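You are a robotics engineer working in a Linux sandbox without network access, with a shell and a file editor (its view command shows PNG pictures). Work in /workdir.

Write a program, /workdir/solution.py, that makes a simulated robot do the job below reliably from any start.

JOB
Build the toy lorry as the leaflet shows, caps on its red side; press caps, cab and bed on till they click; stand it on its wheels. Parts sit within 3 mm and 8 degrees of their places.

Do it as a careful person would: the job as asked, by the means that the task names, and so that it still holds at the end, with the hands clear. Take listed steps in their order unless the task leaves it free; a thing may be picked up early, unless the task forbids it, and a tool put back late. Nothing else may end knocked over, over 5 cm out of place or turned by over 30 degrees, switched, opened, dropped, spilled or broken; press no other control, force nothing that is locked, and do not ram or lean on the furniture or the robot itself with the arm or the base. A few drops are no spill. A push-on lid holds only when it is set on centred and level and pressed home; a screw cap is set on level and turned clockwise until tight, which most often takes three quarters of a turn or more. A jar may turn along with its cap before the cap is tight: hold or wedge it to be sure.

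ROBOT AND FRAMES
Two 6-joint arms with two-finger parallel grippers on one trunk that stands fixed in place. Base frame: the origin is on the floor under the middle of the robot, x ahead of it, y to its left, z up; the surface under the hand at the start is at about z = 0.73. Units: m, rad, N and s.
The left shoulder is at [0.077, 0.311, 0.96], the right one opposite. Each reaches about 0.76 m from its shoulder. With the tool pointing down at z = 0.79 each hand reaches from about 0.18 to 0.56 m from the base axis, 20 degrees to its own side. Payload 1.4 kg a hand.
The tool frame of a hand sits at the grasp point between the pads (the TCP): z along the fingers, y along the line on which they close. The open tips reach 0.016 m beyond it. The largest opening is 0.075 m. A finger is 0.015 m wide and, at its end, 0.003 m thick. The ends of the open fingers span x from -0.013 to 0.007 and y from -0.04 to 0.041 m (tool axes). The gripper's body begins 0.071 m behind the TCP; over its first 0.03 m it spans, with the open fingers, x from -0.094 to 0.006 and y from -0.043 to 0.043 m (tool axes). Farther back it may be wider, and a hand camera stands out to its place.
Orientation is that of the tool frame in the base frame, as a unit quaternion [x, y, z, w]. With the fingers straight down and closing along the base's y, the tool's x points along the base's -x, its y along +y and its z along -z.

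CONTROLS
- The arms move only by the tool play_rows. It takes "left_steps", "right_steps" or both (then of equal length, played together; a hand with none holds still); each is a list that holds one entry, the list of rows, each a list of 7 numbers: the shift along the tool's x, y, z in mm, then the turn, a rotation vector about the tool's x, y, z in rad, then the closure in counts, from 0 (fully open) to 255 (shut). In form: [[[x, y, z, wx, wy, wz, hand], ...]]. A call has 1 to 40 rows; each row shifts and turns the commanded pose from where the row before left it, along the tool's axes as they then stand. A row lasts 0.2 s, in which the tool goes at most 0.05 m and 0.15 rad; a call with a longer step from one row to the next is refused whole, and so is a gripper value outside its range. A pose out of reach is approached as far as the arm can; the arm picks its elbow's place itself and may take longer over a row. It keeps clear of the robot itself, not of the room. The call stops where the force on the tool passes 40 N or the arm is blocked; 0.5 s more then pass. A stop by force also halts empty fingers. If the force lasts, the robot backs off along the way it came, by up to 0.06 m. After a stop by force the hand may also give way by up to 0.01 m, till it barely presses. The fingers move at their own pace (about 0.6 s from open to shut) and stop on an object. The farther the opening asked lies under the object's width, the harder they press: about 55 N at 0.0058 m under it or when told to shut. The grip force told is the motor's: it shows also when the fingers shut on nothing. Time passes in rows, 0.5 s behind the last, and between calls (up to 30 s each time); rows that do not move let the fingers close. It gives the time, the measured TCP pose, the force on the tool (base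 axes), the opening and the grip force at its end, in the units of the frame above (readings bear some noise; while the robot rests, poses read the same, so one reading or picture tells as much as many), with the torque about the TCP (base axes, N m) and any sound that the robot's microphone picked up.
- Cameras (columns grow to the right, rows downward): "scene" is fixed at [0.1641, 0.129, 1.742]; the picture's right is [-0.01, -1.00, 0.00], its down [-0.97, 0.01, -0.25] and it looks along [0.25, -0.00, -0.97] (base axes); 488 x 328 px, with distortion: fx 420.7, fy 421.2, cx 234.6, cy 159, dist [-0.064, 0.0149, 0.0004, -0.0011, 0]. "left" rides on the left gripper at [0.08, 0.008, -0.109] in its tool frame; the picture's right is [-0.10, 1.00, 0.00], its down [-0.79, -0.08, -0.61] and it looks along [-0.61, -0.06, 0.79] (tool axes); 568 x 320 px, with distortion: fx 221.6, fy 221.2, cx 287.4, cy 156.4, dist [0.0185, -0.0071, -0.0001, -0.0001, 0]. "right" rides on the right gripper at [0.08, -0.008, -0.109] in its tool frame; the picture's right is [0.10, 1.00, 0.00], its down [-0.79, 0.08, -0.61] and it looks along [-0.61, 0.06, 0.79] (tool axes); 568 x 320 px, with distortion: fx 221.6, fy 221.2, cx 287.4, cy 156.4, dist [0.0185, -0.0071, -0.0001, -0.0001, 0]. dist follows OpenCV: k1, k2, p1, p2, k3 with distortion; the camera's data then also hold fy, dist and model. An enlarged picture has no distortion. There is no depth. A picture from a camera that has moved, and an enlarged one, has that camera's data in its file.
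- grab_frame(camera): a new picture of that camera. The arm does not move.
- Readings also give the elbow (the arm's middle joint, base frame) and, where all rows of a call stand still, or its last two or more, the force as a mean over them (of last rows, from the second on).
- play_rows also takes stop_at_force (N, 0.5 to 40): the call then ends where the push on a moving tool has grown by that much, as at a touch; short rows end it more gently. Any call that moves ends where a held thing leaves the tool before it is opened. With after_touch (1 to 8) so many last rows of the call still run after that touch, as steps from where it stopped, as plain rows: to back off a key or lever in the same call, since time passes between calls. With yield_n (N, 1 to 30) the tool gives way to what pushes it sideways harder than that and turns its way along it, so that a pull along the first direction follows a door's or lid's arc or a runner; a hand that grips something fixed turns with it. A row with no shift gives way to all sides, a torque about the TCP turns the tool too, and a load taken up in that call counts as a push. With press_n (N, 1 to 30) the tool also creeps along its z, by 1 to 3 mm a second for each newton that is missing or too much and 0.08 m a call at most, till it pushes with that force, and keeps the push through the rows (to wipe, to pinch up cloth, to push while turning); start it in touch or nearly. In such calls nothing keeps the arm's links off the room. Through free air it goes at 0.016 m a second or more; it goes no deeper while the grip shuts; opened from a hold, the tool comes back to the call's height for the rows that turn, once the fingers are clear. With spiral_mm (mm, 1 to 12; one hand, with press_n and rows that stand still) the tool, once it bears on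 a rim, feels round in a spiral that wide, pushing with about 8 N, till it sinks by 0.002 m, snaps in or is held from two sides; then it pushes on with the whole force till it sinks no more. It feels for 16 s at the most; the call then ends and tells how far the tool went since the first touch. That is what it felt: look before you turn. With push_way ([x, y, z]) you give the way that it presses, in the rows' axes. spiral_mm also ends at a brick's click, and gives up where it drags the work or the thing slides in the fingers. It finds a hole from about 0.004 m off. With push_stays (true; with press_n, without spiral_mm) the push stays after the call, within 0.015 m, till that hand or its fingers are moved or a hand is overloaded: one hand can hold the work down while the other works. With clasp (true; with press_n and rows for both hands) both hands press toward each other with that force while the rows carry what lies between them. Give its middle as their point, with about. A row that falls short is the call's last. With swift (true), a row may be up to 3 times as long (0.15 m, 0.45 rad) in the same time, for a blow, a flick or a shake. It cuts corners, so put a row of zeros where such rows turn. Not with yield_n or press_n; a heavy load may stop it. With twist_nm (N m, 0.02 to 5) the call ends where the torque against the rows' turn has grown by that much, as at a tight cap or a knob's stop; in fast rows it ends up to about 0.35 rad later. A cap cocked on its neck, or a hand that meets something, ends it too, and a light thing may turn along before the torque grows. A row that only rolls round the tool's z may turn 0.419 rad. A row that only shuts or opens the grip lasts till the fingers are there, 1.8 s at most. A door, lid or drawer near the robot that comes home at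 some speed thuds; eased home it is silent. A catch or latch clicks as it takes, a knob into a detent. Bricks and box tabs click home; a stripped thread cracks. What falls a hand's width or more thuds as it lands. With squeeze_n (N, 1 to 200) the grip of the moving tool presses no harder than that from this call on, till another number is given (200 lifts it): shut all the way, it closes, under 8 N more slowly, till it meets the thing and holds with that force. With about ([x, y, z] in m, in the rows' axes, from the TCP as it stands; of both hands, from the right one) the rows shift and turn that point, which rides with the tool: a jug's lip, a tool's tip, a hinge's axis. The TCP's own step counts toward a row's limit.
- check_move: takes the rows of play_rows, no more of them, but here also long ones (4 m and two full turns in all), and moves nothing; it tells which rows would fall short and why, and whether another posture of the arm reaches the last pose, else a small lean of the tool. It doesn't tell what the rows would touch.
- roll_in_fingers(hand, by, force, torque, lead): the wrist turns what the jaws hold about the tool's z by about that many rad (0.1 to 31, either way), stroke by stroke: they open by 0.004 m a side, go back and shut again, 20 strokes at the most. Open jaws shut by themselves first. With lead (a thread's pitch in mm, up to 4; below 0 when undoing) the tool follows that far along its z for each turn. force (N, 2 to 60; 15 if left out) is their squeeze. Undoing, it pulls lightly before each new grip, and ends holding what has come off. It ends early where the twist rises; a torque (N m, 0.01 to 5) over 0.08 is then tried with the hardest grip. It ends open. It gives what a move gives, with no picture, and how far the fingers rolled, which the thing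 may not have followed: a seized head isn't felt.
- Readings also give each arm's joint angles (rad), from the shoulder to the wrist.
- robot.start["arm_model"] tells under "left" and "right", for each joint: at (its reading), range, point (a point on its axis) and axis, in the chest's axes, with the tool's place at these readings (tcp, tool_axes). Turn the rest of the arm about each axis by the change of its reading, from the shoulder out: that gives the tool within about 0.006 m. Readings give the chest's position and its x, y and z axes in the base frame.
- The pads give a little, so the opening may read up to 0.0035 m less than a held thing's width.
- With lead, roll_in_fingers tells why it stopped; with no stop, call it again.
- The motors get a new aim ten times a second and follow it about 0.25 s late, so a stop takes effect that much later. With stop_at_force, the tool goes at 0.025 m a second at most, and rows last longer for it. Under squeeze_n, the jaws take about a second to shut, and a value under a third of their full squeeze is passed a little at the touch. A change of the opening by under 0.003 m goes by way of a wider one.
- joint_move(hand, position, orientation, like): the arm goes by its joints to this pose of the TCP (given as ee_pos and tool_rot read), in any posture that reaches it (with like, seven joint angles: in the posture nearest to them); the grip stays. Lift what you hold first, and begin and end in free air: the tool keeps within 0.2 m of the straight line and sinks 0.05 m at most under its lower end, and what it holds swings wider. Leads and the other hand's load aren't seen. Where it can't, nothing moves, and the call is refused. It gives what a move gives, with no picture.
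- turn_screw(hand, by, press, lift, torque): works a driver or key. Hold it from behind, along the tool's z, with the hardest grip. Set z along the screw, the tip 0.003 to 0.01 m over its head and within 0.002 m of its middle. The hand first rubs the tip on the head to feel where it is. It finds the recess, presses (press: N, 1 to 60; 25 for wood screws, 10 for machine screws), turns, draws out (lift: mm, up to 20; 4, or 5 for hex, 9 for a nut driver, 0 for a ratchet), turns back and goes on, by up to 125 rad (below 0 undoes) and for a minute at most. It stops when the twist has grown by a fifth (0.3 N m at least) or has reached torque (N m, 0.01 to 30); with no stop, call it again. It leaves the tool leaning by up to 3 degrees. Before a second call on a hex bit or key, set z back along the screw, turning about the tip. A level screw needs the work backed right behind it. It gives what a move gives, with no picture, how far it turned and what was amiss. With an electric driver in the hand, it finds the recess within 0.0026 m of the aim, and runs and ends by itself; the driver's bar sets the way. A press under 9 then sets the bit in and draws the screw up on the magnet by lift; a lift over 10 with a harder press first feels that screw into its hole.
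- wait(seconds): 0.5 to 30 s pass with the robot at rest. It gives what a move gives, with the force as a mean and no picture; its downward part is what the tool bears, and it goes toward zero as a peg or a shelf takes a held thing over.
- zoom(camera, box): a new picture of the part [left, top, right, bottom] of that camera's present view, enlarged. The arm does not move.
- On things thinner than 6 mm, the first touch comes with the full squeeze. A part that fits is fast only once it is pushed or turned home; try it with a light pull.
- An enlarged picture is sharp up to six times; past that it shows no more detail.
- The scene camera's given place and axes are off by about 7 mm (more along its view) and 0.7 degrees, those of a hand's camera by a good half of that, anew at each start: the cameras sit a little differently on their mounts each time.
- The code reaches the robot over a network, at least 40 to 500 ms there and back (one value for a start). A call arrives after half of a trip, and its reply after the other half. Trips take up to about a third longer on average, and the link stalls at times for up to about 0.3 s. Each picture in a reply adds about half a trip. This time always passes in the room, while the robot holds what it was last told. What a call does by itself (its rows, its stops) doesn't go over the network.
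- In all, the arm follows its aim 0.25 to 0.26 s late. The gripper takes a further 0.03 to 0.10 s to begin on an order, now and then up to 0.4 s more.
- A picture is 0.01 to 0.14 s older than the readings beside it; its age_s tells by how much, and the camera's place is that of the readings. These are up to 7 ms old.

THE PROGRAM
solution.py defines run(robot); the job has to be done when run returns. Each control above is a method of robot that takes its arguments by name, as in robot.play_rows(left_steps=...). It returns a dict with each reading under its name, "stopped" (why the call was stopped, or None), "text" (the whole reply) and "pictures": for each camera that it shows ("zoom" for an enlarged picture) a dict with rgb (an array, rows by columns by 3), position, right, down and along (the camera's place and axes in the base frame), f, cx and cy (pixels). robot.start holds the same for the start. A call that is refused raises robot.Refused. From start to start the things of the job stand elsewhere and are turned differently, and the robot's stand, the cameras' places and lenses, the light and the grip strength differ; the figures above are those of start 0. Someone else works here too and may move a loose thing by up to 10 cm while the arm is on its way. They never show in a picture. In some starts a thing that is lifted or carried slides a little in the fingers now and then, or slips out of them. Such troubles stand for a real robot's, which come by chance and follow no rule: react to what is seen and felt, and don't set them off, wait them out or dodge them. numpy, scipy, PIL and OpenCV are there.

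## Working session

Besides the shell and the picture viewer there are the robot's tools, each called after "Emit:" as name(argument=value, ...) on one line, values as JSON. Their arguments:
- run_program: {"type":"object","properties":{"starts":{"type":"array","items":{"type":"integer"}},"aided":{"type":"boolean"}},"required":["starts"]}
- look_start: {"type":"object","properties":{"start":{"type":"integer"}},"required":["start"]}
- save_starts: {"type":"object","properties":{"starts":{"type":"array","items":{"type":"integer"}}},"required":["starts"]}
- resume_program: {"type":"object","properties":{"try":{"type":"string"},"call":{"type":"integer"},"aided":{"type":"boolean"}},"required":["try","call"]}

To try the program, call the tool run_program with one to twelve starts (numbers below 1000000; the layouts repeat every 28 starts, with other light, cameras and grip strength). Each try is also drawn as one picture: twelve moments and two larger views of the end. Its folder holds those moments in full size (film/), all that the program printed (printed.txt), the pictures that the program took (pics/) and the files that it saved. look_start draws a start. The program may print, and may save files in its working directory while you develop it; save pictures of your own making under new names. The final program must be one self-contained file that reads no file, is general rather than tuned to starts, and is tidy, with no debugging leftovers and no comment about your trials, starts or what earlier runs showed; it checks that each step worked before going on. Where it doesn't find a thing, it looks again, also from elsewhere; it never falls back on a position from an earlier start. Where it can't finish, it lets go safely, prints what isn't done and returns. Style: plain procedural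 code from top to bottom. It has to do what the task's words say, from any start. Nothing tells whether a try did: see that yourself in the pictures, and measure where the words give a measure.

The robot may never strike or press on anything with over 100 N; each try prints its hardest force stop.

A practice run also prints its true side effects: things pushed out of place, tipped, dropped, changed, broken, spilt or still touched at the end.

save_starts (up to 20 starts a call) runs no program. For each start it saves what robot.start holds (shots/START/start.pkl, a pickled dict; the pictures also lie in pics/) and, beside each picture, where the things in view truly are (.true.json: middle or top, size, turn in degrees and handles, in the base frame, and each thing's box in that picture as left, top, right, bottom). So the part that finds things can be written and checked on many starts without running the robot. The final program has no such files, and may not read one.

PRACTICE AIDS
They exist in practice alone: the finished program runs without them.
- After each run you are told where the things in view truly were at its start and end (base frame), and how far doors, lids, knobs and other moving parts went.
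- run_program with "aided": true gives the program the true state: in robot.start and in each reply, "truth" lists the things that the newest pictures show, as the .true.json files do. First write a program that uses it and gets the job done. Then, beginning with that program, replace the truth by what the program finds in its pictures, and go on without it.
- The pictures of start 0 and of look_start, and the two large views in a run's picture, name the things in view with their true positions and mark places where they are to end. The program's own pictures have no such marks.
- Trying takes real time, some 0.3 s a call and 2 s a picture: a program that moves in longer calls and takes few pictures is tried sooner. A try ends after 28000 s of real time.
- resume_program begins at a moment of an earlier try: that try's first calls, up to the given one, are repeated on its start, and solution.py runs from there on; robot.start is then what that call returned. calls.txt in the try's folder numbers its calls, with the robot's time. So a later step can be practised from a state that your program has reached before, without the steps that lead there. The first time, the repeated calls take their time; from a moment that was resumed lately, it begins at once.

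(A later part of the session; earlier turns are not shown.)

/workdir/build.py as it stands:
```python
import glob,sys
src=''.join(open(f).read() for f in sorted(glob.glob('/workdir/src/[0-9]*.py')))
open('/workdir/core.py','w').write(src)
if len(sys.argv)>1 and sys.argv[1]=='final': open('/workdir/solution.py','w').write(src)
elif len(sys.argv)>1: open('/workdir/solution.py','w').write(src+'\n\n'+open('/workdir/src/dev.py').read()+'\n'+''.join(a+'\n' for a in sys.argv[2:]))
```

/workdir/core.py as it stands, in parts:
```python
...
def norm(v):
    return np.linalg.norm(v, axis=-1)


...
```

View /workdir/runs/045_start171/film.png

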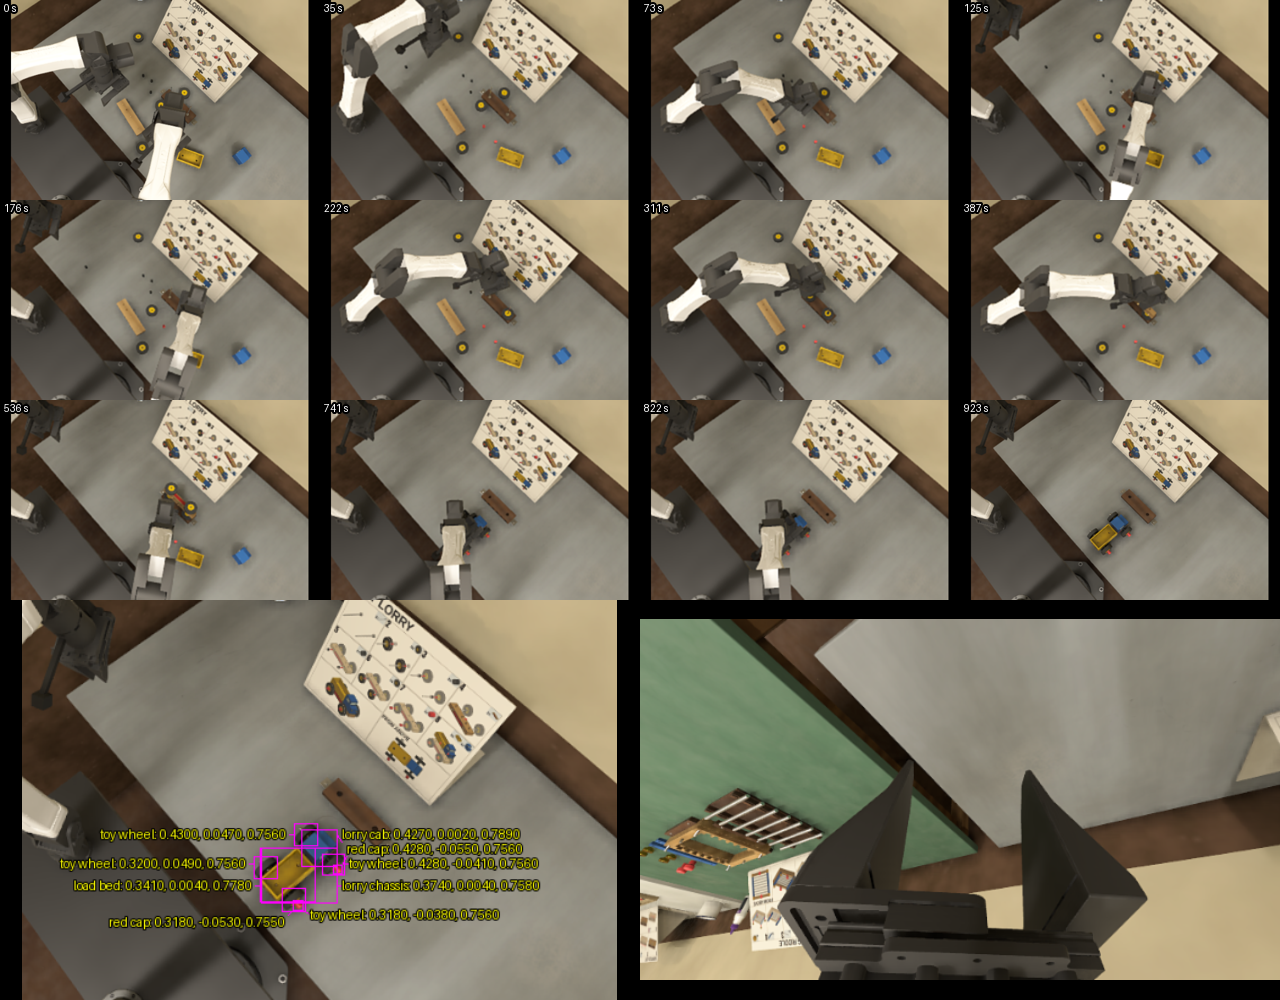

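```bash
cd /workdir && cat > v/endcheck.py <<'EOF'
"""Reads lines 'START: name x y z turn; ...' (mm) and prints the worst misplacement in the chassis frame."""
import sys, numpy as np
PL={'axle':[(s*55,0) for s in(1,-1)],'wheel':[(s*55,t*43) for s in(1,-1) for t in(1,-1)],
    'spacer':[(s*55,t*29) for s in(1,-1) for t in(1,-1)],'cap':[(s*55,-59) for s in(1,-1)],'cab':[(53,0)],'bed':[(-33,0)]}
DZ={'axle':-3,'wheel':-2,'spacer':-3,'cap':-3,'cab':31,'bed':20}
for line in open(sys.argv[1]):
    if not line.strip(): continue
    st,rest=line.split(':'); P=[p.split() for p in rest.split(';')]
    P=[(p[0],np.array(p[1:4],float),float(p[4])) for p in P]
    c=[p for p in P if p[0]=='chassis'][0]; a=np.radians(c[2]); R=np.array([[np.cos(a),np.sin(a)],[-np.sin(a),np.cos(a)]])
    worst={};used={}
    for k,p,t in P:
        if k=='chassis': continue
        q=R@(p-c[1])[:2]; d=[np.hypot(np.linalg.norm(q-pl),p[2]-c[1][2]-DZ[k]) for pl in PL[k]]
        used.setdefault(k,[]).append(int(np.argmin(d))); worst[k]=max(worst.get(k,0),min(d))
        if k in('cab','bed'):
            m=360 if k=='cab' else 180; worst[k+'°']=abs((t-c[2]+m/2)%m-m/2)
    print(st,'z',c[1][2],' '.join(f'{k} {v:.1f}' for k,v in worst.items()),'| listed',{k:len(set(v)) for k,v in used.items()})
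EOF
cat > v/end045.txt <<'EOF'
187: chassis 367 -3 758 90; axle 366 52 755 0; wheel 322 52 756 0; spacer 396 52 755 0; wheel 322 -58 756 0; spacer 336 -58 755 0; axle 366 -57 755 0; wheel 410 52 756 0; spacer 337 52 755 0; wheel 410 -57 756 0; spacer 396 -57 755 0; cap 424 52 756 0; cap 424 -57 755 0; cab 367 50 789 90; bed 366 -36 778 90
190: chassis 365 -1 758 91; axle 364 54 755 0; wheel 322 -57 756 0; spacer 394 54 755 0; wheel 320 53 756 0; spacer 336 -56 755 0; axle 365 -56 755 0; wheel 409 -56 756 0; spacer 334 53 755 0; wheel 408 54 756 0; spacer 395 -56 755 0; cap 424 -56 755 0; cap 423 54 755 0; cab 364 52 789 91; bed 365 -34 778 91
193: chassis 360 28 758 -90; wheel 403 -27 756 0; spacer 389 83 755 0; wheel 316 83 756 0; spacer 330 83 755 0; axle 360 83 755 0; wheel 404 83 756 0; spacer 389 -27 755 0; wheel 316 -27 756 0; spacer 330 -27 755 0; cap 302 84 755 0; cab 360 -25 789 -90; bed 360 61 778 90
194: chassis 385 2 758 -90; axle 385 -53 755 0; wheel 341 -53 756 0; spacer 355 57 755 0; wheel 428 57 756 0; spacer 415 -53 755 0; axle 385 57 755 0; wheel 341 57 756 0; spacer 355 -53 755 0; wheel 429 -53 756 0; spacer 414 57 755 0; cap 326 57 755 0; cap 327 -53 755 0; cab 385 -51 789 -90; bed 385 35 778 90
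195: chassis 344 3 758 90; axle 344 58 755 0; wheel 299 -52 756 0; spacer 373 -52 755 0; wheel 300 58 756 0; spacer 314 -52 755 0; axle 343 -52 755 0; wheel 387 -52 756 0; spacer 314 58 755 0; wheel 387 58 756 0; spacer 373 58 755 0; cap 402 -52 755 0; cap 402 58 755 0; cab 344 56 789 90; bed 344 -30 778 89
168: chassis 410 306 758 -30; axle 457 278 755 0; wheel 478 315 756 0; spacer 377 358 755 0; wheel 435 240 756 0; spacer 442 252 755 0; axle 362 333 755 0; wheel 340 295 756 0; spacer 472 303 755 0; wheel 383 371 756 0; spacer 347 307 755 0; cap 428 227 755 0; cap 333 282 755 0; cab 455 279 789 -30; bed 381 322 778 -30
170: chassis 411 -4 758 -91; axle 410 -59 755 0; wheel 366 -58 756 0; spacer 381 52 755 0; wheel 367 53 756 0; spacer 440 51 755 0; axle 410 51 755 0; wheel 454 -59 756 0; spacer 380 -58 755 0; wheel 454 50 756 0; spacer 440 -59 755 0; cap 352 -58 755 0; cap 352 53 755 0; cab 410 -57 789 -90; bed 411 29 778 90
171: chassis 374 4 758 -1; axle 429 3 755 0; wheel 428 -41 756 0; spacer 319 -24 755 0; wheel 318 -38 756 0; spacer 428 -27 755 0; axle 319 6 755 0; wheel 430 47 756 0; spacer 430 31 755 0; wheel 320 49 756 0; spacer 320 34 755 0; cap 318 -53 755 0; cap 428 -55 756 0; cab 427 2 789 0; bed 341 4 778 179
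172: chassis 366 -4 758 90; axle 366 51 755 0; wheel 322 -58 756 0; spacer 336 52 755 0; wheel 410 51 756 0; spacer 395 -59 755 0; axle 365 -59 755 0; wheel 322 51 756 0; spacer 396 51 755 0; wheel 409 -60 756 0; spacer 336 -59 755 0; cap 424 -60 755 0; cap 424 51 756 0; cab 366 49 789 90; bed 366 -37 778 90
176: chassis 482 -2 758 -91; axle 481 -57 755 0; wheel 525 -57 756 0; spacer 451 -57 755 0; wheel 439 54 756 0; spacer 453 53 755 0; axle 483 53 755 0; wheel 526 52 756 0; spacer 511 -57 755 0; wheel 437 -57 756 0; spacer 512 52 755 0; cap 422 -56 755 0; cap 424 54 755 0; cab 482 -55 789 -91; bed 483 31 778 89
178: chassis 385 2 758 -91; wheel 428 -53 756 0; spacer 415 57 755 0; wheel 429 57 756 0; spacer 355 -52 755 0; axle 385 57 755 0; wheel 341 -52 756 0; wheel 341 58 756 0; spacer 356 58 755 0; cap 326 -52 755 0; cap 327 58 755 0; cab 385 -51 789 -91; bed 386 35 778 89
181: chassis 330 73 758 59; axle 358 120 755 0; wheel 340 3 756 0; spacer 327 10 755 0; wheel 264 47 756 0; spacer 383 105 755 0; axle 302 25 755 0; wheel 396 98 756 0; spacer 276 40 755 0; wheel 320 141 756 0; spacer 332 135 755 0; cap 408 91 756 0; cap 352 -5 755 0; cab 356 118 789 59; bed 313 44 778 -121
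EOF
python3 v/endcheck.py v/end045.txt
python3 - <<'EOF'
from PIL import Image
ims=[Image.open(f'/workdir/runs/045_start{s}/film.png').crop((22,600,617,1000)) for s in (193,178,187,190,168,181)]
W=Image.new('RGB',(595*2,400*3))
for i,im in enumerate(ims): W.paste(im,((i%2)*595,(i//2)*400))
W.save('/workdir/v/ends045.png')
EOF
```

```text
187 z 758.0 axle 1.4 wheel 2.0 spacer 2.0 cap 2.2 cab 0.0 cab° 0.0 bed 1.0 bed° 0.0 | listed {'axle': 2, 'wheel': 4, 'spacer': 4, 'cap': 2, 'cab': 1, 'bed': 1}
190 z 758.0 axle 1.0 wheel 1.2 spacer 1.2 cap 1.4 cab 0.1 cab° 0.0 bed 0.6 bed° 0.0 | listed {'axle': 2, 'wheel': 4, 'spacer': 4, 'cap': 2, 'cab': 1, 'bed': 1}
193 z 758.0 wheel 1.0 spacer 1.0 axle 0.0 cap 1.4 cab 0.0 cab° 0.0 bed 0.0 bed° 0.0 | listed {'wheel': 4, 'spacer': 4, 'axle': 1, 'cap': 1, 'cab': 1, 'bed': 1}
194 z 758.0 axle 0.0 wheel 1.0 spacer 1.0 cap 1.0 cab 0.0 cab° 0.0 bed 0.0 bed° 0.0 | listed {'axle': 2, 'wheel': 4, 'spacer': 4, 'cap': 2, 'cab': 1, 'bed': 1}
195 z 758.0 axle 1.0 wheel 2.0 spacer 1.0 cap 1.0 cab 0.0 cab° 0.0 bed 0.0 bed° 1.0 | listed {'axle': 2, 'wheel': 4, 'spacer': 4, 'cap': 2, 'cab': 1, 'bed': 1}
168 z 758.0 axle 0.8 wheel 1.7 spacer 1.8 cap 0.4 cab 1.0 cab° 0.0 bed 0.7 bed° 0.0 | listed {'axle': 2, 'wheel': 4, 'spacer': 4, 'cap': 2, 'cab': 1, 'bed': 1}
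170 z 758.0 axle 2.0 wheel 2.3 spacer 2.0 cap 1.4 cab 0.1 cab° 1.0 bed 0.6 bed° 1.0 | listed {'axle': 2, 'wheel': 4, 'spacer': 4, 'cap': 2, 'cab': 1, 'bed': 1}
171 z 758.0 axle 1.0 wheel 1.1 spacer 1.2 cap 1.4 cab 1.1 cab° 1.0 bed 0.6 bed° 0.0 | listed {'axle': 2, 'wheel': 4, 'spacer': 4, 'cap': 2, 'cab': 1, 'bed': 1}
172 z 758.0 axle 1.0 wheel 1.4 spacer 1.4 cap 1.4 cab 0.0 cab° 0.0 bed 0.0 bed° 0.0 | listed {'axle': 2, 'wheel': 4, 'spacer': 4, 'cap': 2, 'cab': 1, 'bed': 1}
176 z 758.0 axle 0.0 wheel 1.3 spacer 1.2 cap 0.1 cab 0.9 cab° 0.0 bed 0.4 bed° 0.0 | listed {'axle': 2, 'wheel': 4, 'spacer': 4, 'cap': 2, 'cab': 1, 'bed': 1}
178 z 758.0 wheel 2.0 spacer 1.1 axle 1.0 cap 1.0 cab 0.9 cab° 0.0 bed 0.4 bed° 0.0 | listed {'wheel': 4, 'spacer': 3, 'axle': 1, 'cap': 2, 'cab': 1, 'bed': 1}
181 z 758.0 axle 0.9 wheel 2.0 spacer 1.5 cap 1.8 cab 1.4 cab° 0.0 bed 0.7 bed° 0.0 | listed {'axle': 2, 'wheel': 4, 'spacer': 4, 'cap': 2, 'cab': 1, 'bed': 1}
```

View /workdir/v/ends045.png

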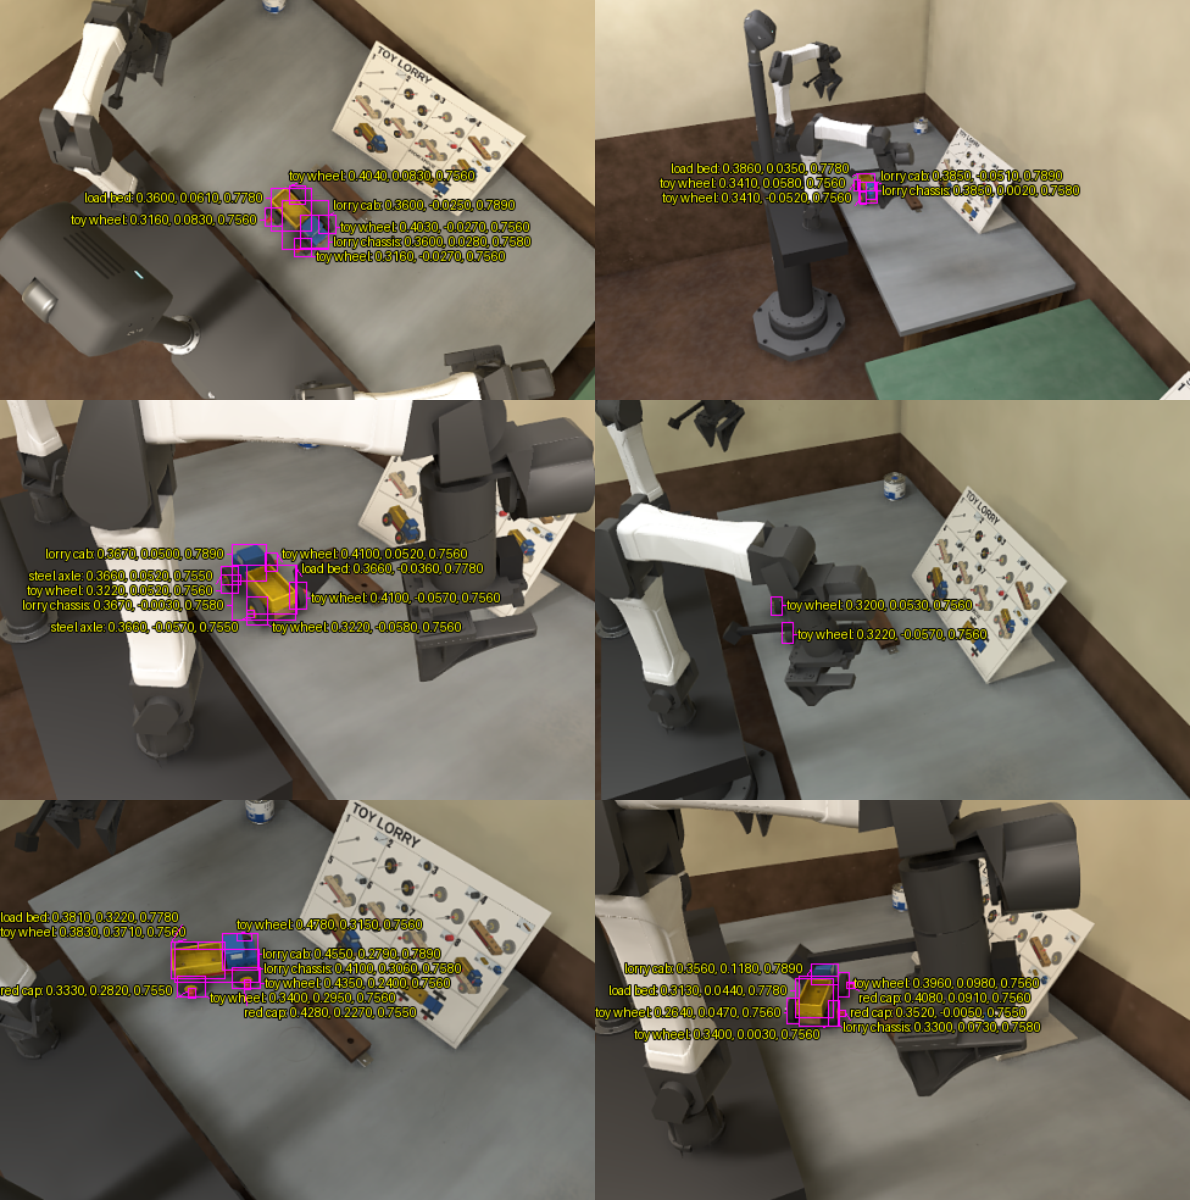

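```bash
cd /workdir && ls runs/045_start193/pics | wc -l; ls runs/045_start193/pics | tail -40 | grep png; echo; ls runs/045_start178/pics | grep png | tail -30 | tr '\n' ' '; cat mont.py; cat src/dev.py
```

```text
386
479_zoom.png
481_zoom.png
483_zoom.png
485_zoom.png
487_zoom.png
496_zoom.png
500_zoom.png
501_zoom.png
503_zoom.png
505_zoom.png
507_zoom.png
510_zoom.png
512_zoom.png
513_zoom.png
515_zoom.png
517_zoom.png
519_zoom.png
521_zoom.png
523_zoom.png
531_zoom.png

501_zoom.png 504_zoom.png 505_zoom.png 508_zoom.png 509_zoom.png 511_zoom.png 513_zoom.png 516_zoom.png 519_zoom.png 521_zoom.png 522_zoom.png 524_zoom.png 526_zoom.png 528_zoom.png 530_zoom.png 538_zoom.png 541_zoom.png 542_zoom.png 544_zoom.png 546_zoom.png 550_zoom.png 554_zoom.png 556_zoom.png 557_zoom.png 559_zoom.png 561_zoom.png 564_zoom.png 566_zoom.png 568_zoom.png 574_zoom.png import sys,cv2,numpy as np,glob
def mont(files,cols,out,scale=1,label=True):
    ims=[cv2.imread(f) if isinstance(f,str) else f for f in files]
    ims=[cv2.resize(i,None,fx=scale,fy=scale,interpolation=cv2.INTER_CUBIC if scale>1 else cv2.INTER_AREA) for i in ims]
    h=max(i.shape[0] for i in ims); w=max(i.shape[1] for i in ims)
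    rows=(len(ims)+cols-1)//cols
    m=np.zeros((rows*h,cols*w,3),np.uint8)
    for k,i in enumerate(ims):
        if label and isinstance(files[k],str):
            i=i.copy(); cv2.putText(i,files[k].split('/')[-1][:-4],(3,12),0,0.45,(0,255,255),1)
        m[k//cols*h:k//cols*h+i.shape[0],k%cols*w:k%cols*w+i.shape[1]]=i
    cv2.imwrite(out,m)
if __name__=='__main__':
    mont(sys.argv[4:],int(sys.argv[2]),sys.argv[1],float(sys.argv[3]))
import pickle, time, sys, traceback, types
np.set_printoptions(precision=1, suppress=True, linewidth=200)
NAMES={'toy wheel':'wheel','short spacer':'spacer','red cap':'cap','lorry chassis':'chassis','lorry cab':'cab','load bed':'bed','steel axle':'axle'}
DEV=Record(calls=0,truth=[],t=0,log=open('log.txt','w'),texts=open('texts.txt','w'),shots=True,seen='',place=None,step=0)
sys.modules['rec']=types.ModuleType('rec'); sys.modules['rec'].Record=Record; Record.__module__='rec'
def upgrade(w):
    if len(w.arms['left'].x)==24:
        ix=np.r_[0:24,27:51,54:len(w.P)+6]; P=np.zeros((len(w.P)+6,)*2); P[np.ix_(ix,ix)]=w.P; w.P=P
        for k,a in enumerate(w.arms.values()): a.x=np.r_[a.x,0,0,0]; a.rows=27*k+np.arange(27)
    for t in w.things:
        if t.kind=='stand': t.shapes=SHAPES['stand']
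        t.__dict__.setdefault('support',1)
    w.__dict__.setdefault('sought',list(PARTS)); w.__dict__.setdefault('setbacks',0)
    return w
def restore(robot,path):
    DEV.calls,DEV.step,w=pickle.load(open(path,'rb')); upgrade(w); w.robot=Spy(robot); [a.__dict__.setdefault('load',0) for a in w.arms.values()]; w.__dict__.setdefault('stacked',([t.T for t in w.things if t.kind=='chassis']+[None])[0]); return w
def say(*a):
    print('%4d %5.0f'%(DEV.calls,DEV.t),*a,file=DEV.log,flush=True)
class Spy:
    def __init__(s,robot): s.r=robot; s.start=robot.start; s.Refused=robot.Refused
    def __getattr__(s,name):
        def call(**k):
            DEV.calls+=1
            if DEV.calls>LIMIT: raise TooLong()
            r=getattr(s.r,name)(**k); DEV.t=r.get('t',DEV.t)
            if r.get('truth'): DEV.truth=r['truth']
            if name!='zoom': print(DEV.calls,name,{a:b for a,b in k.items() if 'steps' not in a},r['text'],file=DEV.texts,flush=True)
            if r.get('stopped'): say('STOPPED',r['stopped'])
            for l in r['text'].splitlines():
                if l.startswith('heard'): say('HEARD',l)
            return r
        return call
def true_of(t):
    c=where(t)@np.r_[0,0,0.051 if t.kind=='axle' else 0.0125 if t.kind=='chassis' else HEIGHT[t.kind]/2,1]
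    L=[x for x in DEV.truth if NAMES.get(x['name'])==t.kind]
    if not L: return None,c[:3]
    return min(L,key=lambda x:norm(np.array(x['centre'])-c[:3])),c[:3]
def wrap(name,before=None,after=None):
    f=globals()[name]
    def g(*a,**k):
        if before: before(*a,**k)
        r=f(*a,**k)
        if after: after(r,*a,**k)
        return r
    globals()[name]=g
def dump(w,name):
    r=w.robot; w.robot=None
    pickle.dump((DEV.calls,DEV.step,w),open(name,'wb')); w.robot=r
def overlay(w,view):
    im=np.clip(255*(np.clip(view.rgb[:,:,::-1],0,255)/255)**0.7,0,255).astype(np.uint8).copy(); C=camera_pose(view.arm)
    for t in w.things:
        if t.kind in PLAINEST_FIRST and t.shapes:
            p,n,k,sh=outline(view,t,inverse(C)@where(t),solids_in_view(w,view,t))
            for u in pixels(view,p): cv2.circle(im,tuple(int(x) for x in np.rint(u)),1,(0,255,0),-1)
    cv2.imwrite('o%04d.jpg'%view.call,im,[cv2.IMWRITE_JPEG_QUALITY,85])
def _pic(v,w,arm,about=None): v.call=DEV.calls
wrap('picture',after=_pic)
def _fit(r,w,view,thing,*a,**k): thing.last=r and tuple(round(float(x),2) for x in (r.support,r.surprise,r.share))
wrap('fit',after=_fit)
def _ma(r,w,view):
    if DEV.shots and hasattr(w,'jig'): overlay(w,view)
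    DEV.seen=' '.join('%s%s%.2f/%.1f'%(t.kind[:3],'+' if t in r else '-',*t.last[:2]) for t in w.things if getattr(t,'last',None) and (t.last[2]>0.3 or t in r))
wrap('measure_all',after=_ma)
def relerr(w,arm):
    s=''
    for t in children(w,arm):
        P=DEV.place
        if P is None or P.parent is w.table or P.parent.parent is w.table and P.parent.kind in ROUND: continue
        o=P.parent if P.parent.kind!='jig' else w.axles[0]
        (a,ca),(b,cb)=true_of(t),true_of(o)
        if a and b:
            R=turn_z(b['yaw']*DEG-yaw_of(where(o))) if o.kind=='chassis' else np.eye(3)
            s+=' err%s tilt%s/%s'%((R@(ca-cb)-(np.array(a['centre'])-b['centre']))/MM,a['tilt'],b['tilt'])
    return s
def _ci(r,w,arm,aim,about,height):
    miss=difference(shifted(aim(),height*UP),where(arm))
    say(' in h%.0f miss'%(height/MM),miss[:3]/MM,relerr(w,arm),'|',DEV.seen)
wrap('come_in',after=_ci)
def _co(r,w,arm,thing,*a): say(' check',r,'tool z %.0f'%((where(arm)[2,3]-TABLE_Z)/MM),'|',DEV.seen)
wrap('check_on',after=_co)
def _an(r,w,view,thing,found):
    if r is not found: say('NUDGED',thing.kind,difference(r.pose,where(thing))/np.r_[[MM]*3,[DEG]*3],'%.2f/%.1f -> %.2f/%.1f'%(found.support,found.surprise,r.support,r.surprise))
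wrap('after_nudge',after=_an)
def _st0(w,arm,goal,tol): DEV.c0=DEV.calls
def _st(r,w,arm,goal,tol): say(' settled',DEV.calls-DEV.c0,difference(goal,where(arm))[:3]/MM)
wrap('settle',_st0,_st)
def _ha(r,arm,T): say(' height %.1f of %.1f'%(r/MM,DEV.place.rise/MM if DEV.place else 0),'side',(where(arm)-T)[:2,3]/MM,'turn',difference(where(arm),T)[3:]/DEG,'F',arm.force)
wrap('height_above',after=_ha)
def _pd(r,w,arm,force):
    P=DEV.place; t=children(w,arm)
    say(' push',force,'F',arm.force,'at',(inverse(where(P.parent))@where(t[0]))[:3,3]/MM if P and t else '')
wrap('push_down',after=_pd)
def _pick(w,arm,thing,grip): DEV.place=None; say('PICK',thing.kind,arm.hand,where(thing)[:3,3]*1000,'up',where(thing)[2,:3],'dir',thing.direction,'gripcost %.1f w%.0f'%(grip.cost,grip.width/MM))
def _picked(r,w,arm,thing,grip): say(' held',arm.opening/MM,difference(thing.T,inverse(grip.T))[:3]/MM,difference(thing.T,inverse(grip.T))[3:]/DEG,thing.last)
wrap('pick',_pick,_picked)
def _so(r,w,arm,T): say(' at lean %.0f q'%(np.arccos(-T[2,2])/DEG),(arm.q/DEG).round(),'|',DEV.seen)
wrap('stand_off',after=_so)
def _put(w,arm,thing,place,*a): DEV.place=place; say('PUT',thing.kind,'on',place.parent.kind)
wrap('put',_put)
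def _lf(r,w,thing): say(' look_for',thing.kind,r,thing.T[:3,3]/MM,DEV.seen)
wrap('look_for',after=_lf)
def table_list(w): return ' '.join('%s%d(%.0f,%.0f%s)'%(t.kind[:3],t.seen,*(t.T[:2,3]*1000),'' if t.T[2,2]>0.9 or t.kind=='leaflet' else ' up%s'%t.T[2,:3].round(1)) for t in children(w,w.table))
def _se0(w,kind,count): DEV.c1=DEV.calls
def _se(r,w,kind,count):
    if DEV.calls>DEV.c1: say('SEARCHED',kind,count,'calls',DEV.calls-DEV.c1,table_list(w))
wrap('search',_se0,_se)
def _ie(r,w,view):
    if not r: say('UNEXPECTED view')
wrap('is_as_expected',after=_ie)
def _sv(r,w): say('SURVEY',table_list(w))
wrap('survey',after=_sv)
def _nm0(*a): DEV.cpu=time.process_time()
def _nm(r,*a): say('MOVE cost %.1f'%r.cost,(r.thing.kind,r.place.parent.kind) if r.cost<np.inf else '','cpu %.0f'%(time.process_time()-DEV.cpu))
wrap('next_move',_nm0,_nm)
def _as(r,w,view,thing,found,deg):
    if r is not found: say('SLID',thing.kind,difference(inverse(where(view.arm))@r.pose,thing.T)/np.r_[[MM]*3,[DEG]*3],'%.2f/%.1f -> %.2f/%.1f'%(found.support,found.surprise,r.support,r.surprise))
wrap('after_slide',after=_as)
def _ash(r,w,view,thing,found):
    if r is not found: say('SHOVED',thing.kind,(inverse(where(thing))@r.pose)[:3,3]/MM,'%.2f/%.1f -> %.2f/%.1f'%(found.support,found.surprise,r.support,r.surprise))
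wrap('after_shove',after=_ash)
def _ti(r,w,view,kind,starts,unseen):
    if r and hasattr(w,'bench'): say('NOTICED',kind,r.T[:3,3]/MM,r.T[2,:3],r.seen,r.last)
wrap('take_in',after=_ti)
_persist=persist
def persist(w,step,*d):
    def guarded(w,*d):
        try: return step(w,*d)
        except (Setback,w.robot.Refused): raise
        except Exception: say('CRASH',traceback.format_exc()); raise TooLong()
    return _persist(w,guarded,*d)
def _fh0(f):
    def g(w):
        try: return f(w)
        except (Setback,w.robot.Refused): raise
        except Exception: say('CRASH',traceback.format_exc()); raise TooLong()
    return g
free_hand=_fh0(free_hand)
class TooLong(BaseException): pass
def _ps(w,step,*d): say('STEP',DEV.step,step.__name__,*d,'cpu %.0f'%time.process_time()); dump(w,'w%04d.pkl'%DEV.calls); DEV.step+=1
wrap('persist',_ps)
def _sb(self,*a): Exception.__init__(self,*a); say('SETBACK',*a)
Setback.__init__=_sb
DEV.mv=open('moves.txt','w')
def _pl0(w,arm,aims): DEV.q0,DEV.a0=arm.q.copy(),arm.aim.copy()
def _pl(r,w,arm,aims): print(DEV.calls,int(arm.hand=='left'),len(aims),len(children(w,arm)),*np.r_[DEV.q0,DEV.a0,aims[max(len(aims)-2,0)],arm.aim,arm.q,arm.force].round(5),file=DEV.mv,flush=True)
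wrap('play',_pl0,_pl)
_run,_new_world,_steps=run,new_world,leaflet_steps
def run(robot):
    global new_world,leaflet_steps
    if RESUME:
        w=restore(robot,'/workdir/runs/'+RESUME); new_world=lambda r:w; leaflet_steps=lambda first=DEV.step:_steps()[first:]
    try: _run(Spy(robot))
    except TooLong: say('GAVE UP')
RESUME=None; LIMIT=1250
```

```bash
cd /workdir && python3 mont.py v/m1.png 3 0.7 runs/045_start193/pics/{479,481,483,485,510,512,513,515,531}_zoom.png runs/045_start178/pics/{513,516,519,521,554,556}_zoom.png
```

```text
(no output)
```

View /workdir/v/m1.png

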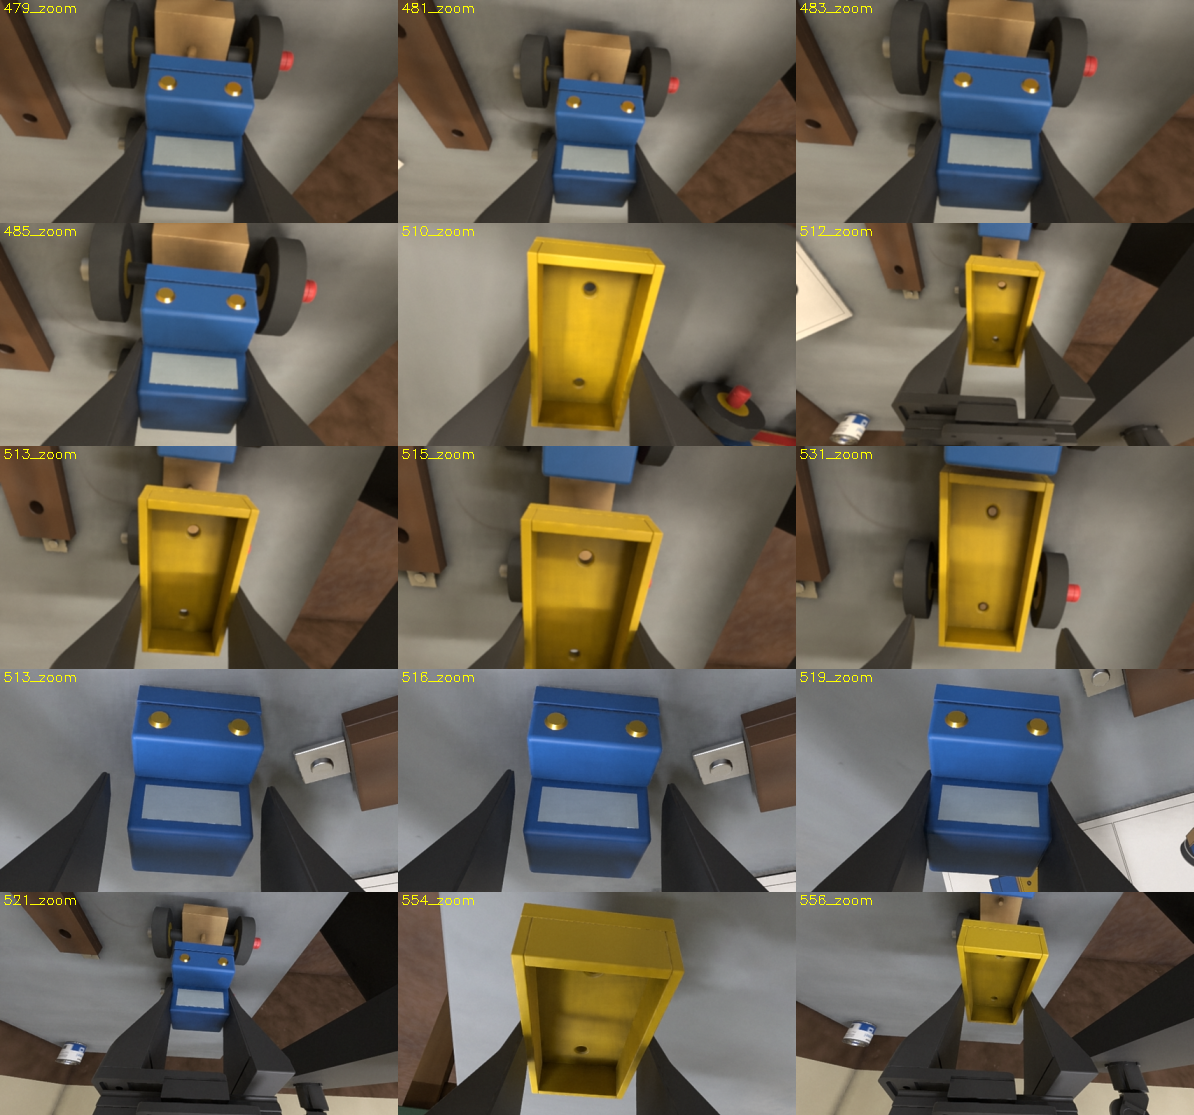

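```bash
cd /workdir && ls runs/045_start171/pics | grep png | tail -75 | tr '\n' ' '; python3 mont.py v/m1.png 4 0.55 $(ls runs/045_start171/pics/*.png | tail -60 | head -28)
```

```text
531_zoom.png 533_zoom.png 535_zoom.png 541_zoom.png 544_zoom.png 545_zoom.png 547_zoom.png 549_zoom.png 554_zoom.png 558_zoom.png 560_zoom.png 561_zoom.png 563_zoom.png 565_zoom.png 567_zoom.png 569_zoom.png 579_zoom.png 582_zoom.png 583_zoom.png 585_zoom.png 587_zoom.png 591_zoom.png 594_zoom.png 596_zoom.png 597_zoom.png 599_zoom.png 601_zoom.png 603_zoom.png 605_zoom.png 607_zoom.png 616_zoom.png 618_zoom.png 620_zoom.png 622_zoom.png 624_zoom.png 632_zoom.png 634_zoom.png 636_zoom.png 638_zoom.png 640_zoom.png 650_zoom.png 652_zoom.png 654_zoom.png 656_zoom.png 658_zoom.png 670_zoom.png 672_zoom.png 674_zoom.png 676_zoom.png 679_zoom.png 691_zoom.png 693_zoom.png 695_zoom.png 697_zoom.png 699_zoom.png 715_zoom.png 716_zoom.png 718_zoom.png 720_zoom.png 725_zoom.png 728_zoom.png 731_zoom.png 732_zoom.png 734_zoom.png 736_zoom.png 738_zoom.png 741_zoom.png 743_zoom.png 744_zoom.png 746_zoom.png 748_zoom.png 750_zoom.png 752_zoom.png 754_zoom.png 762_zoom.png 
```

View /workdir/v/m1.png

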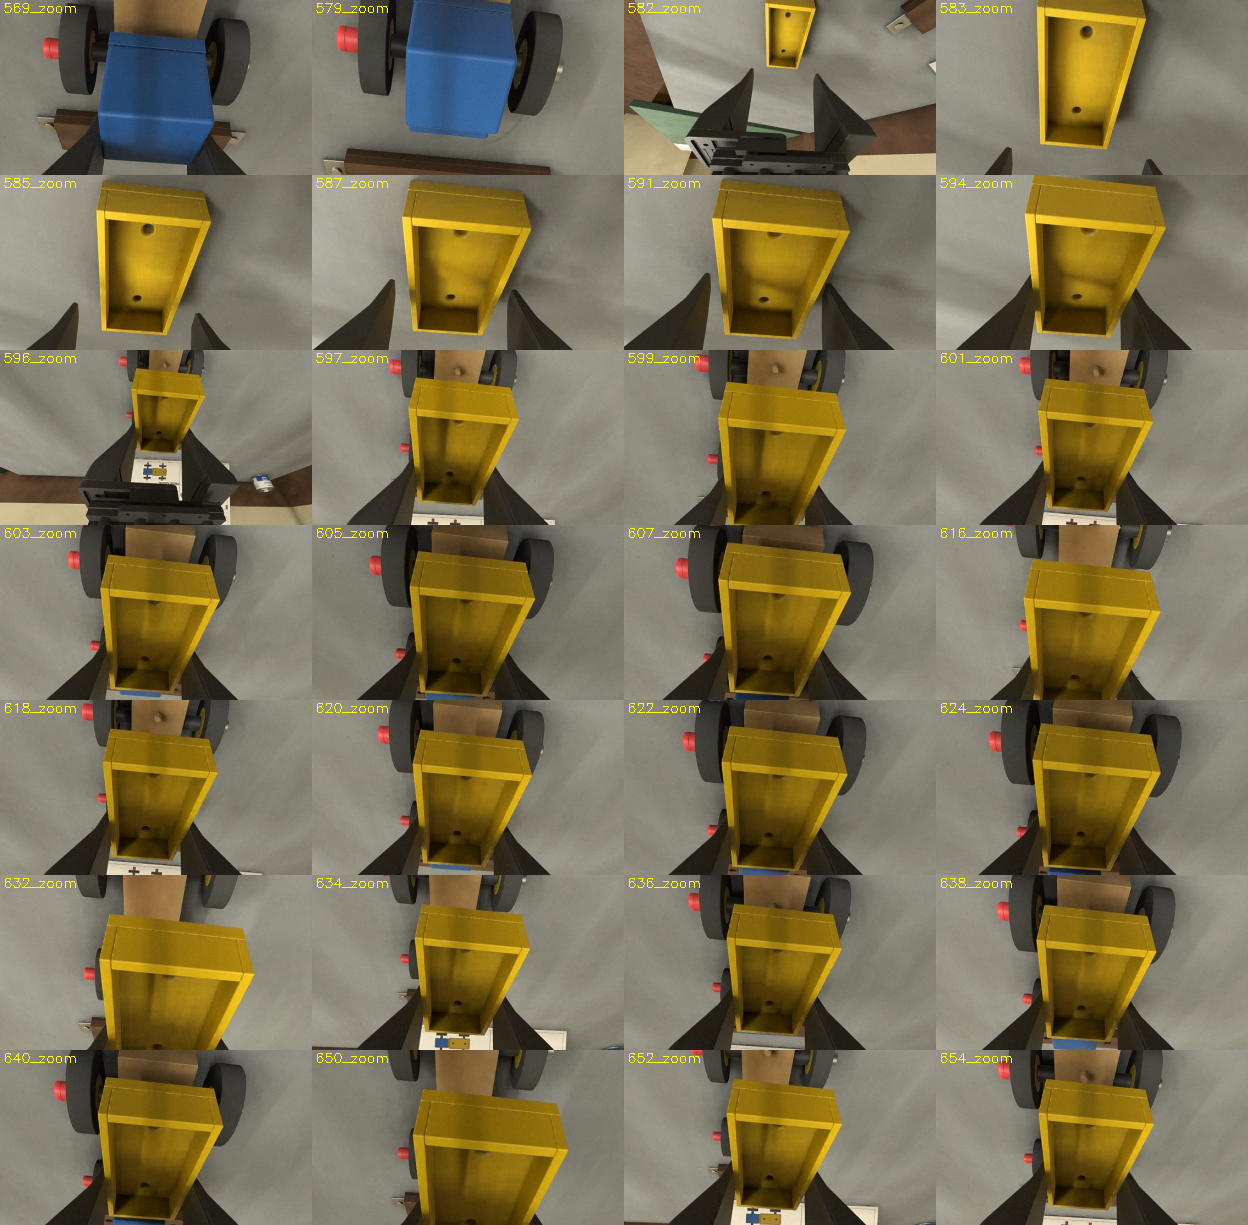

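```bash
cd /workdir && python3 build.py dev && cp core.py v/core_046.py && cp src/dev.py v/dev_046.py && cmp core.py v/final_045.py
```

```text
(no output)
```

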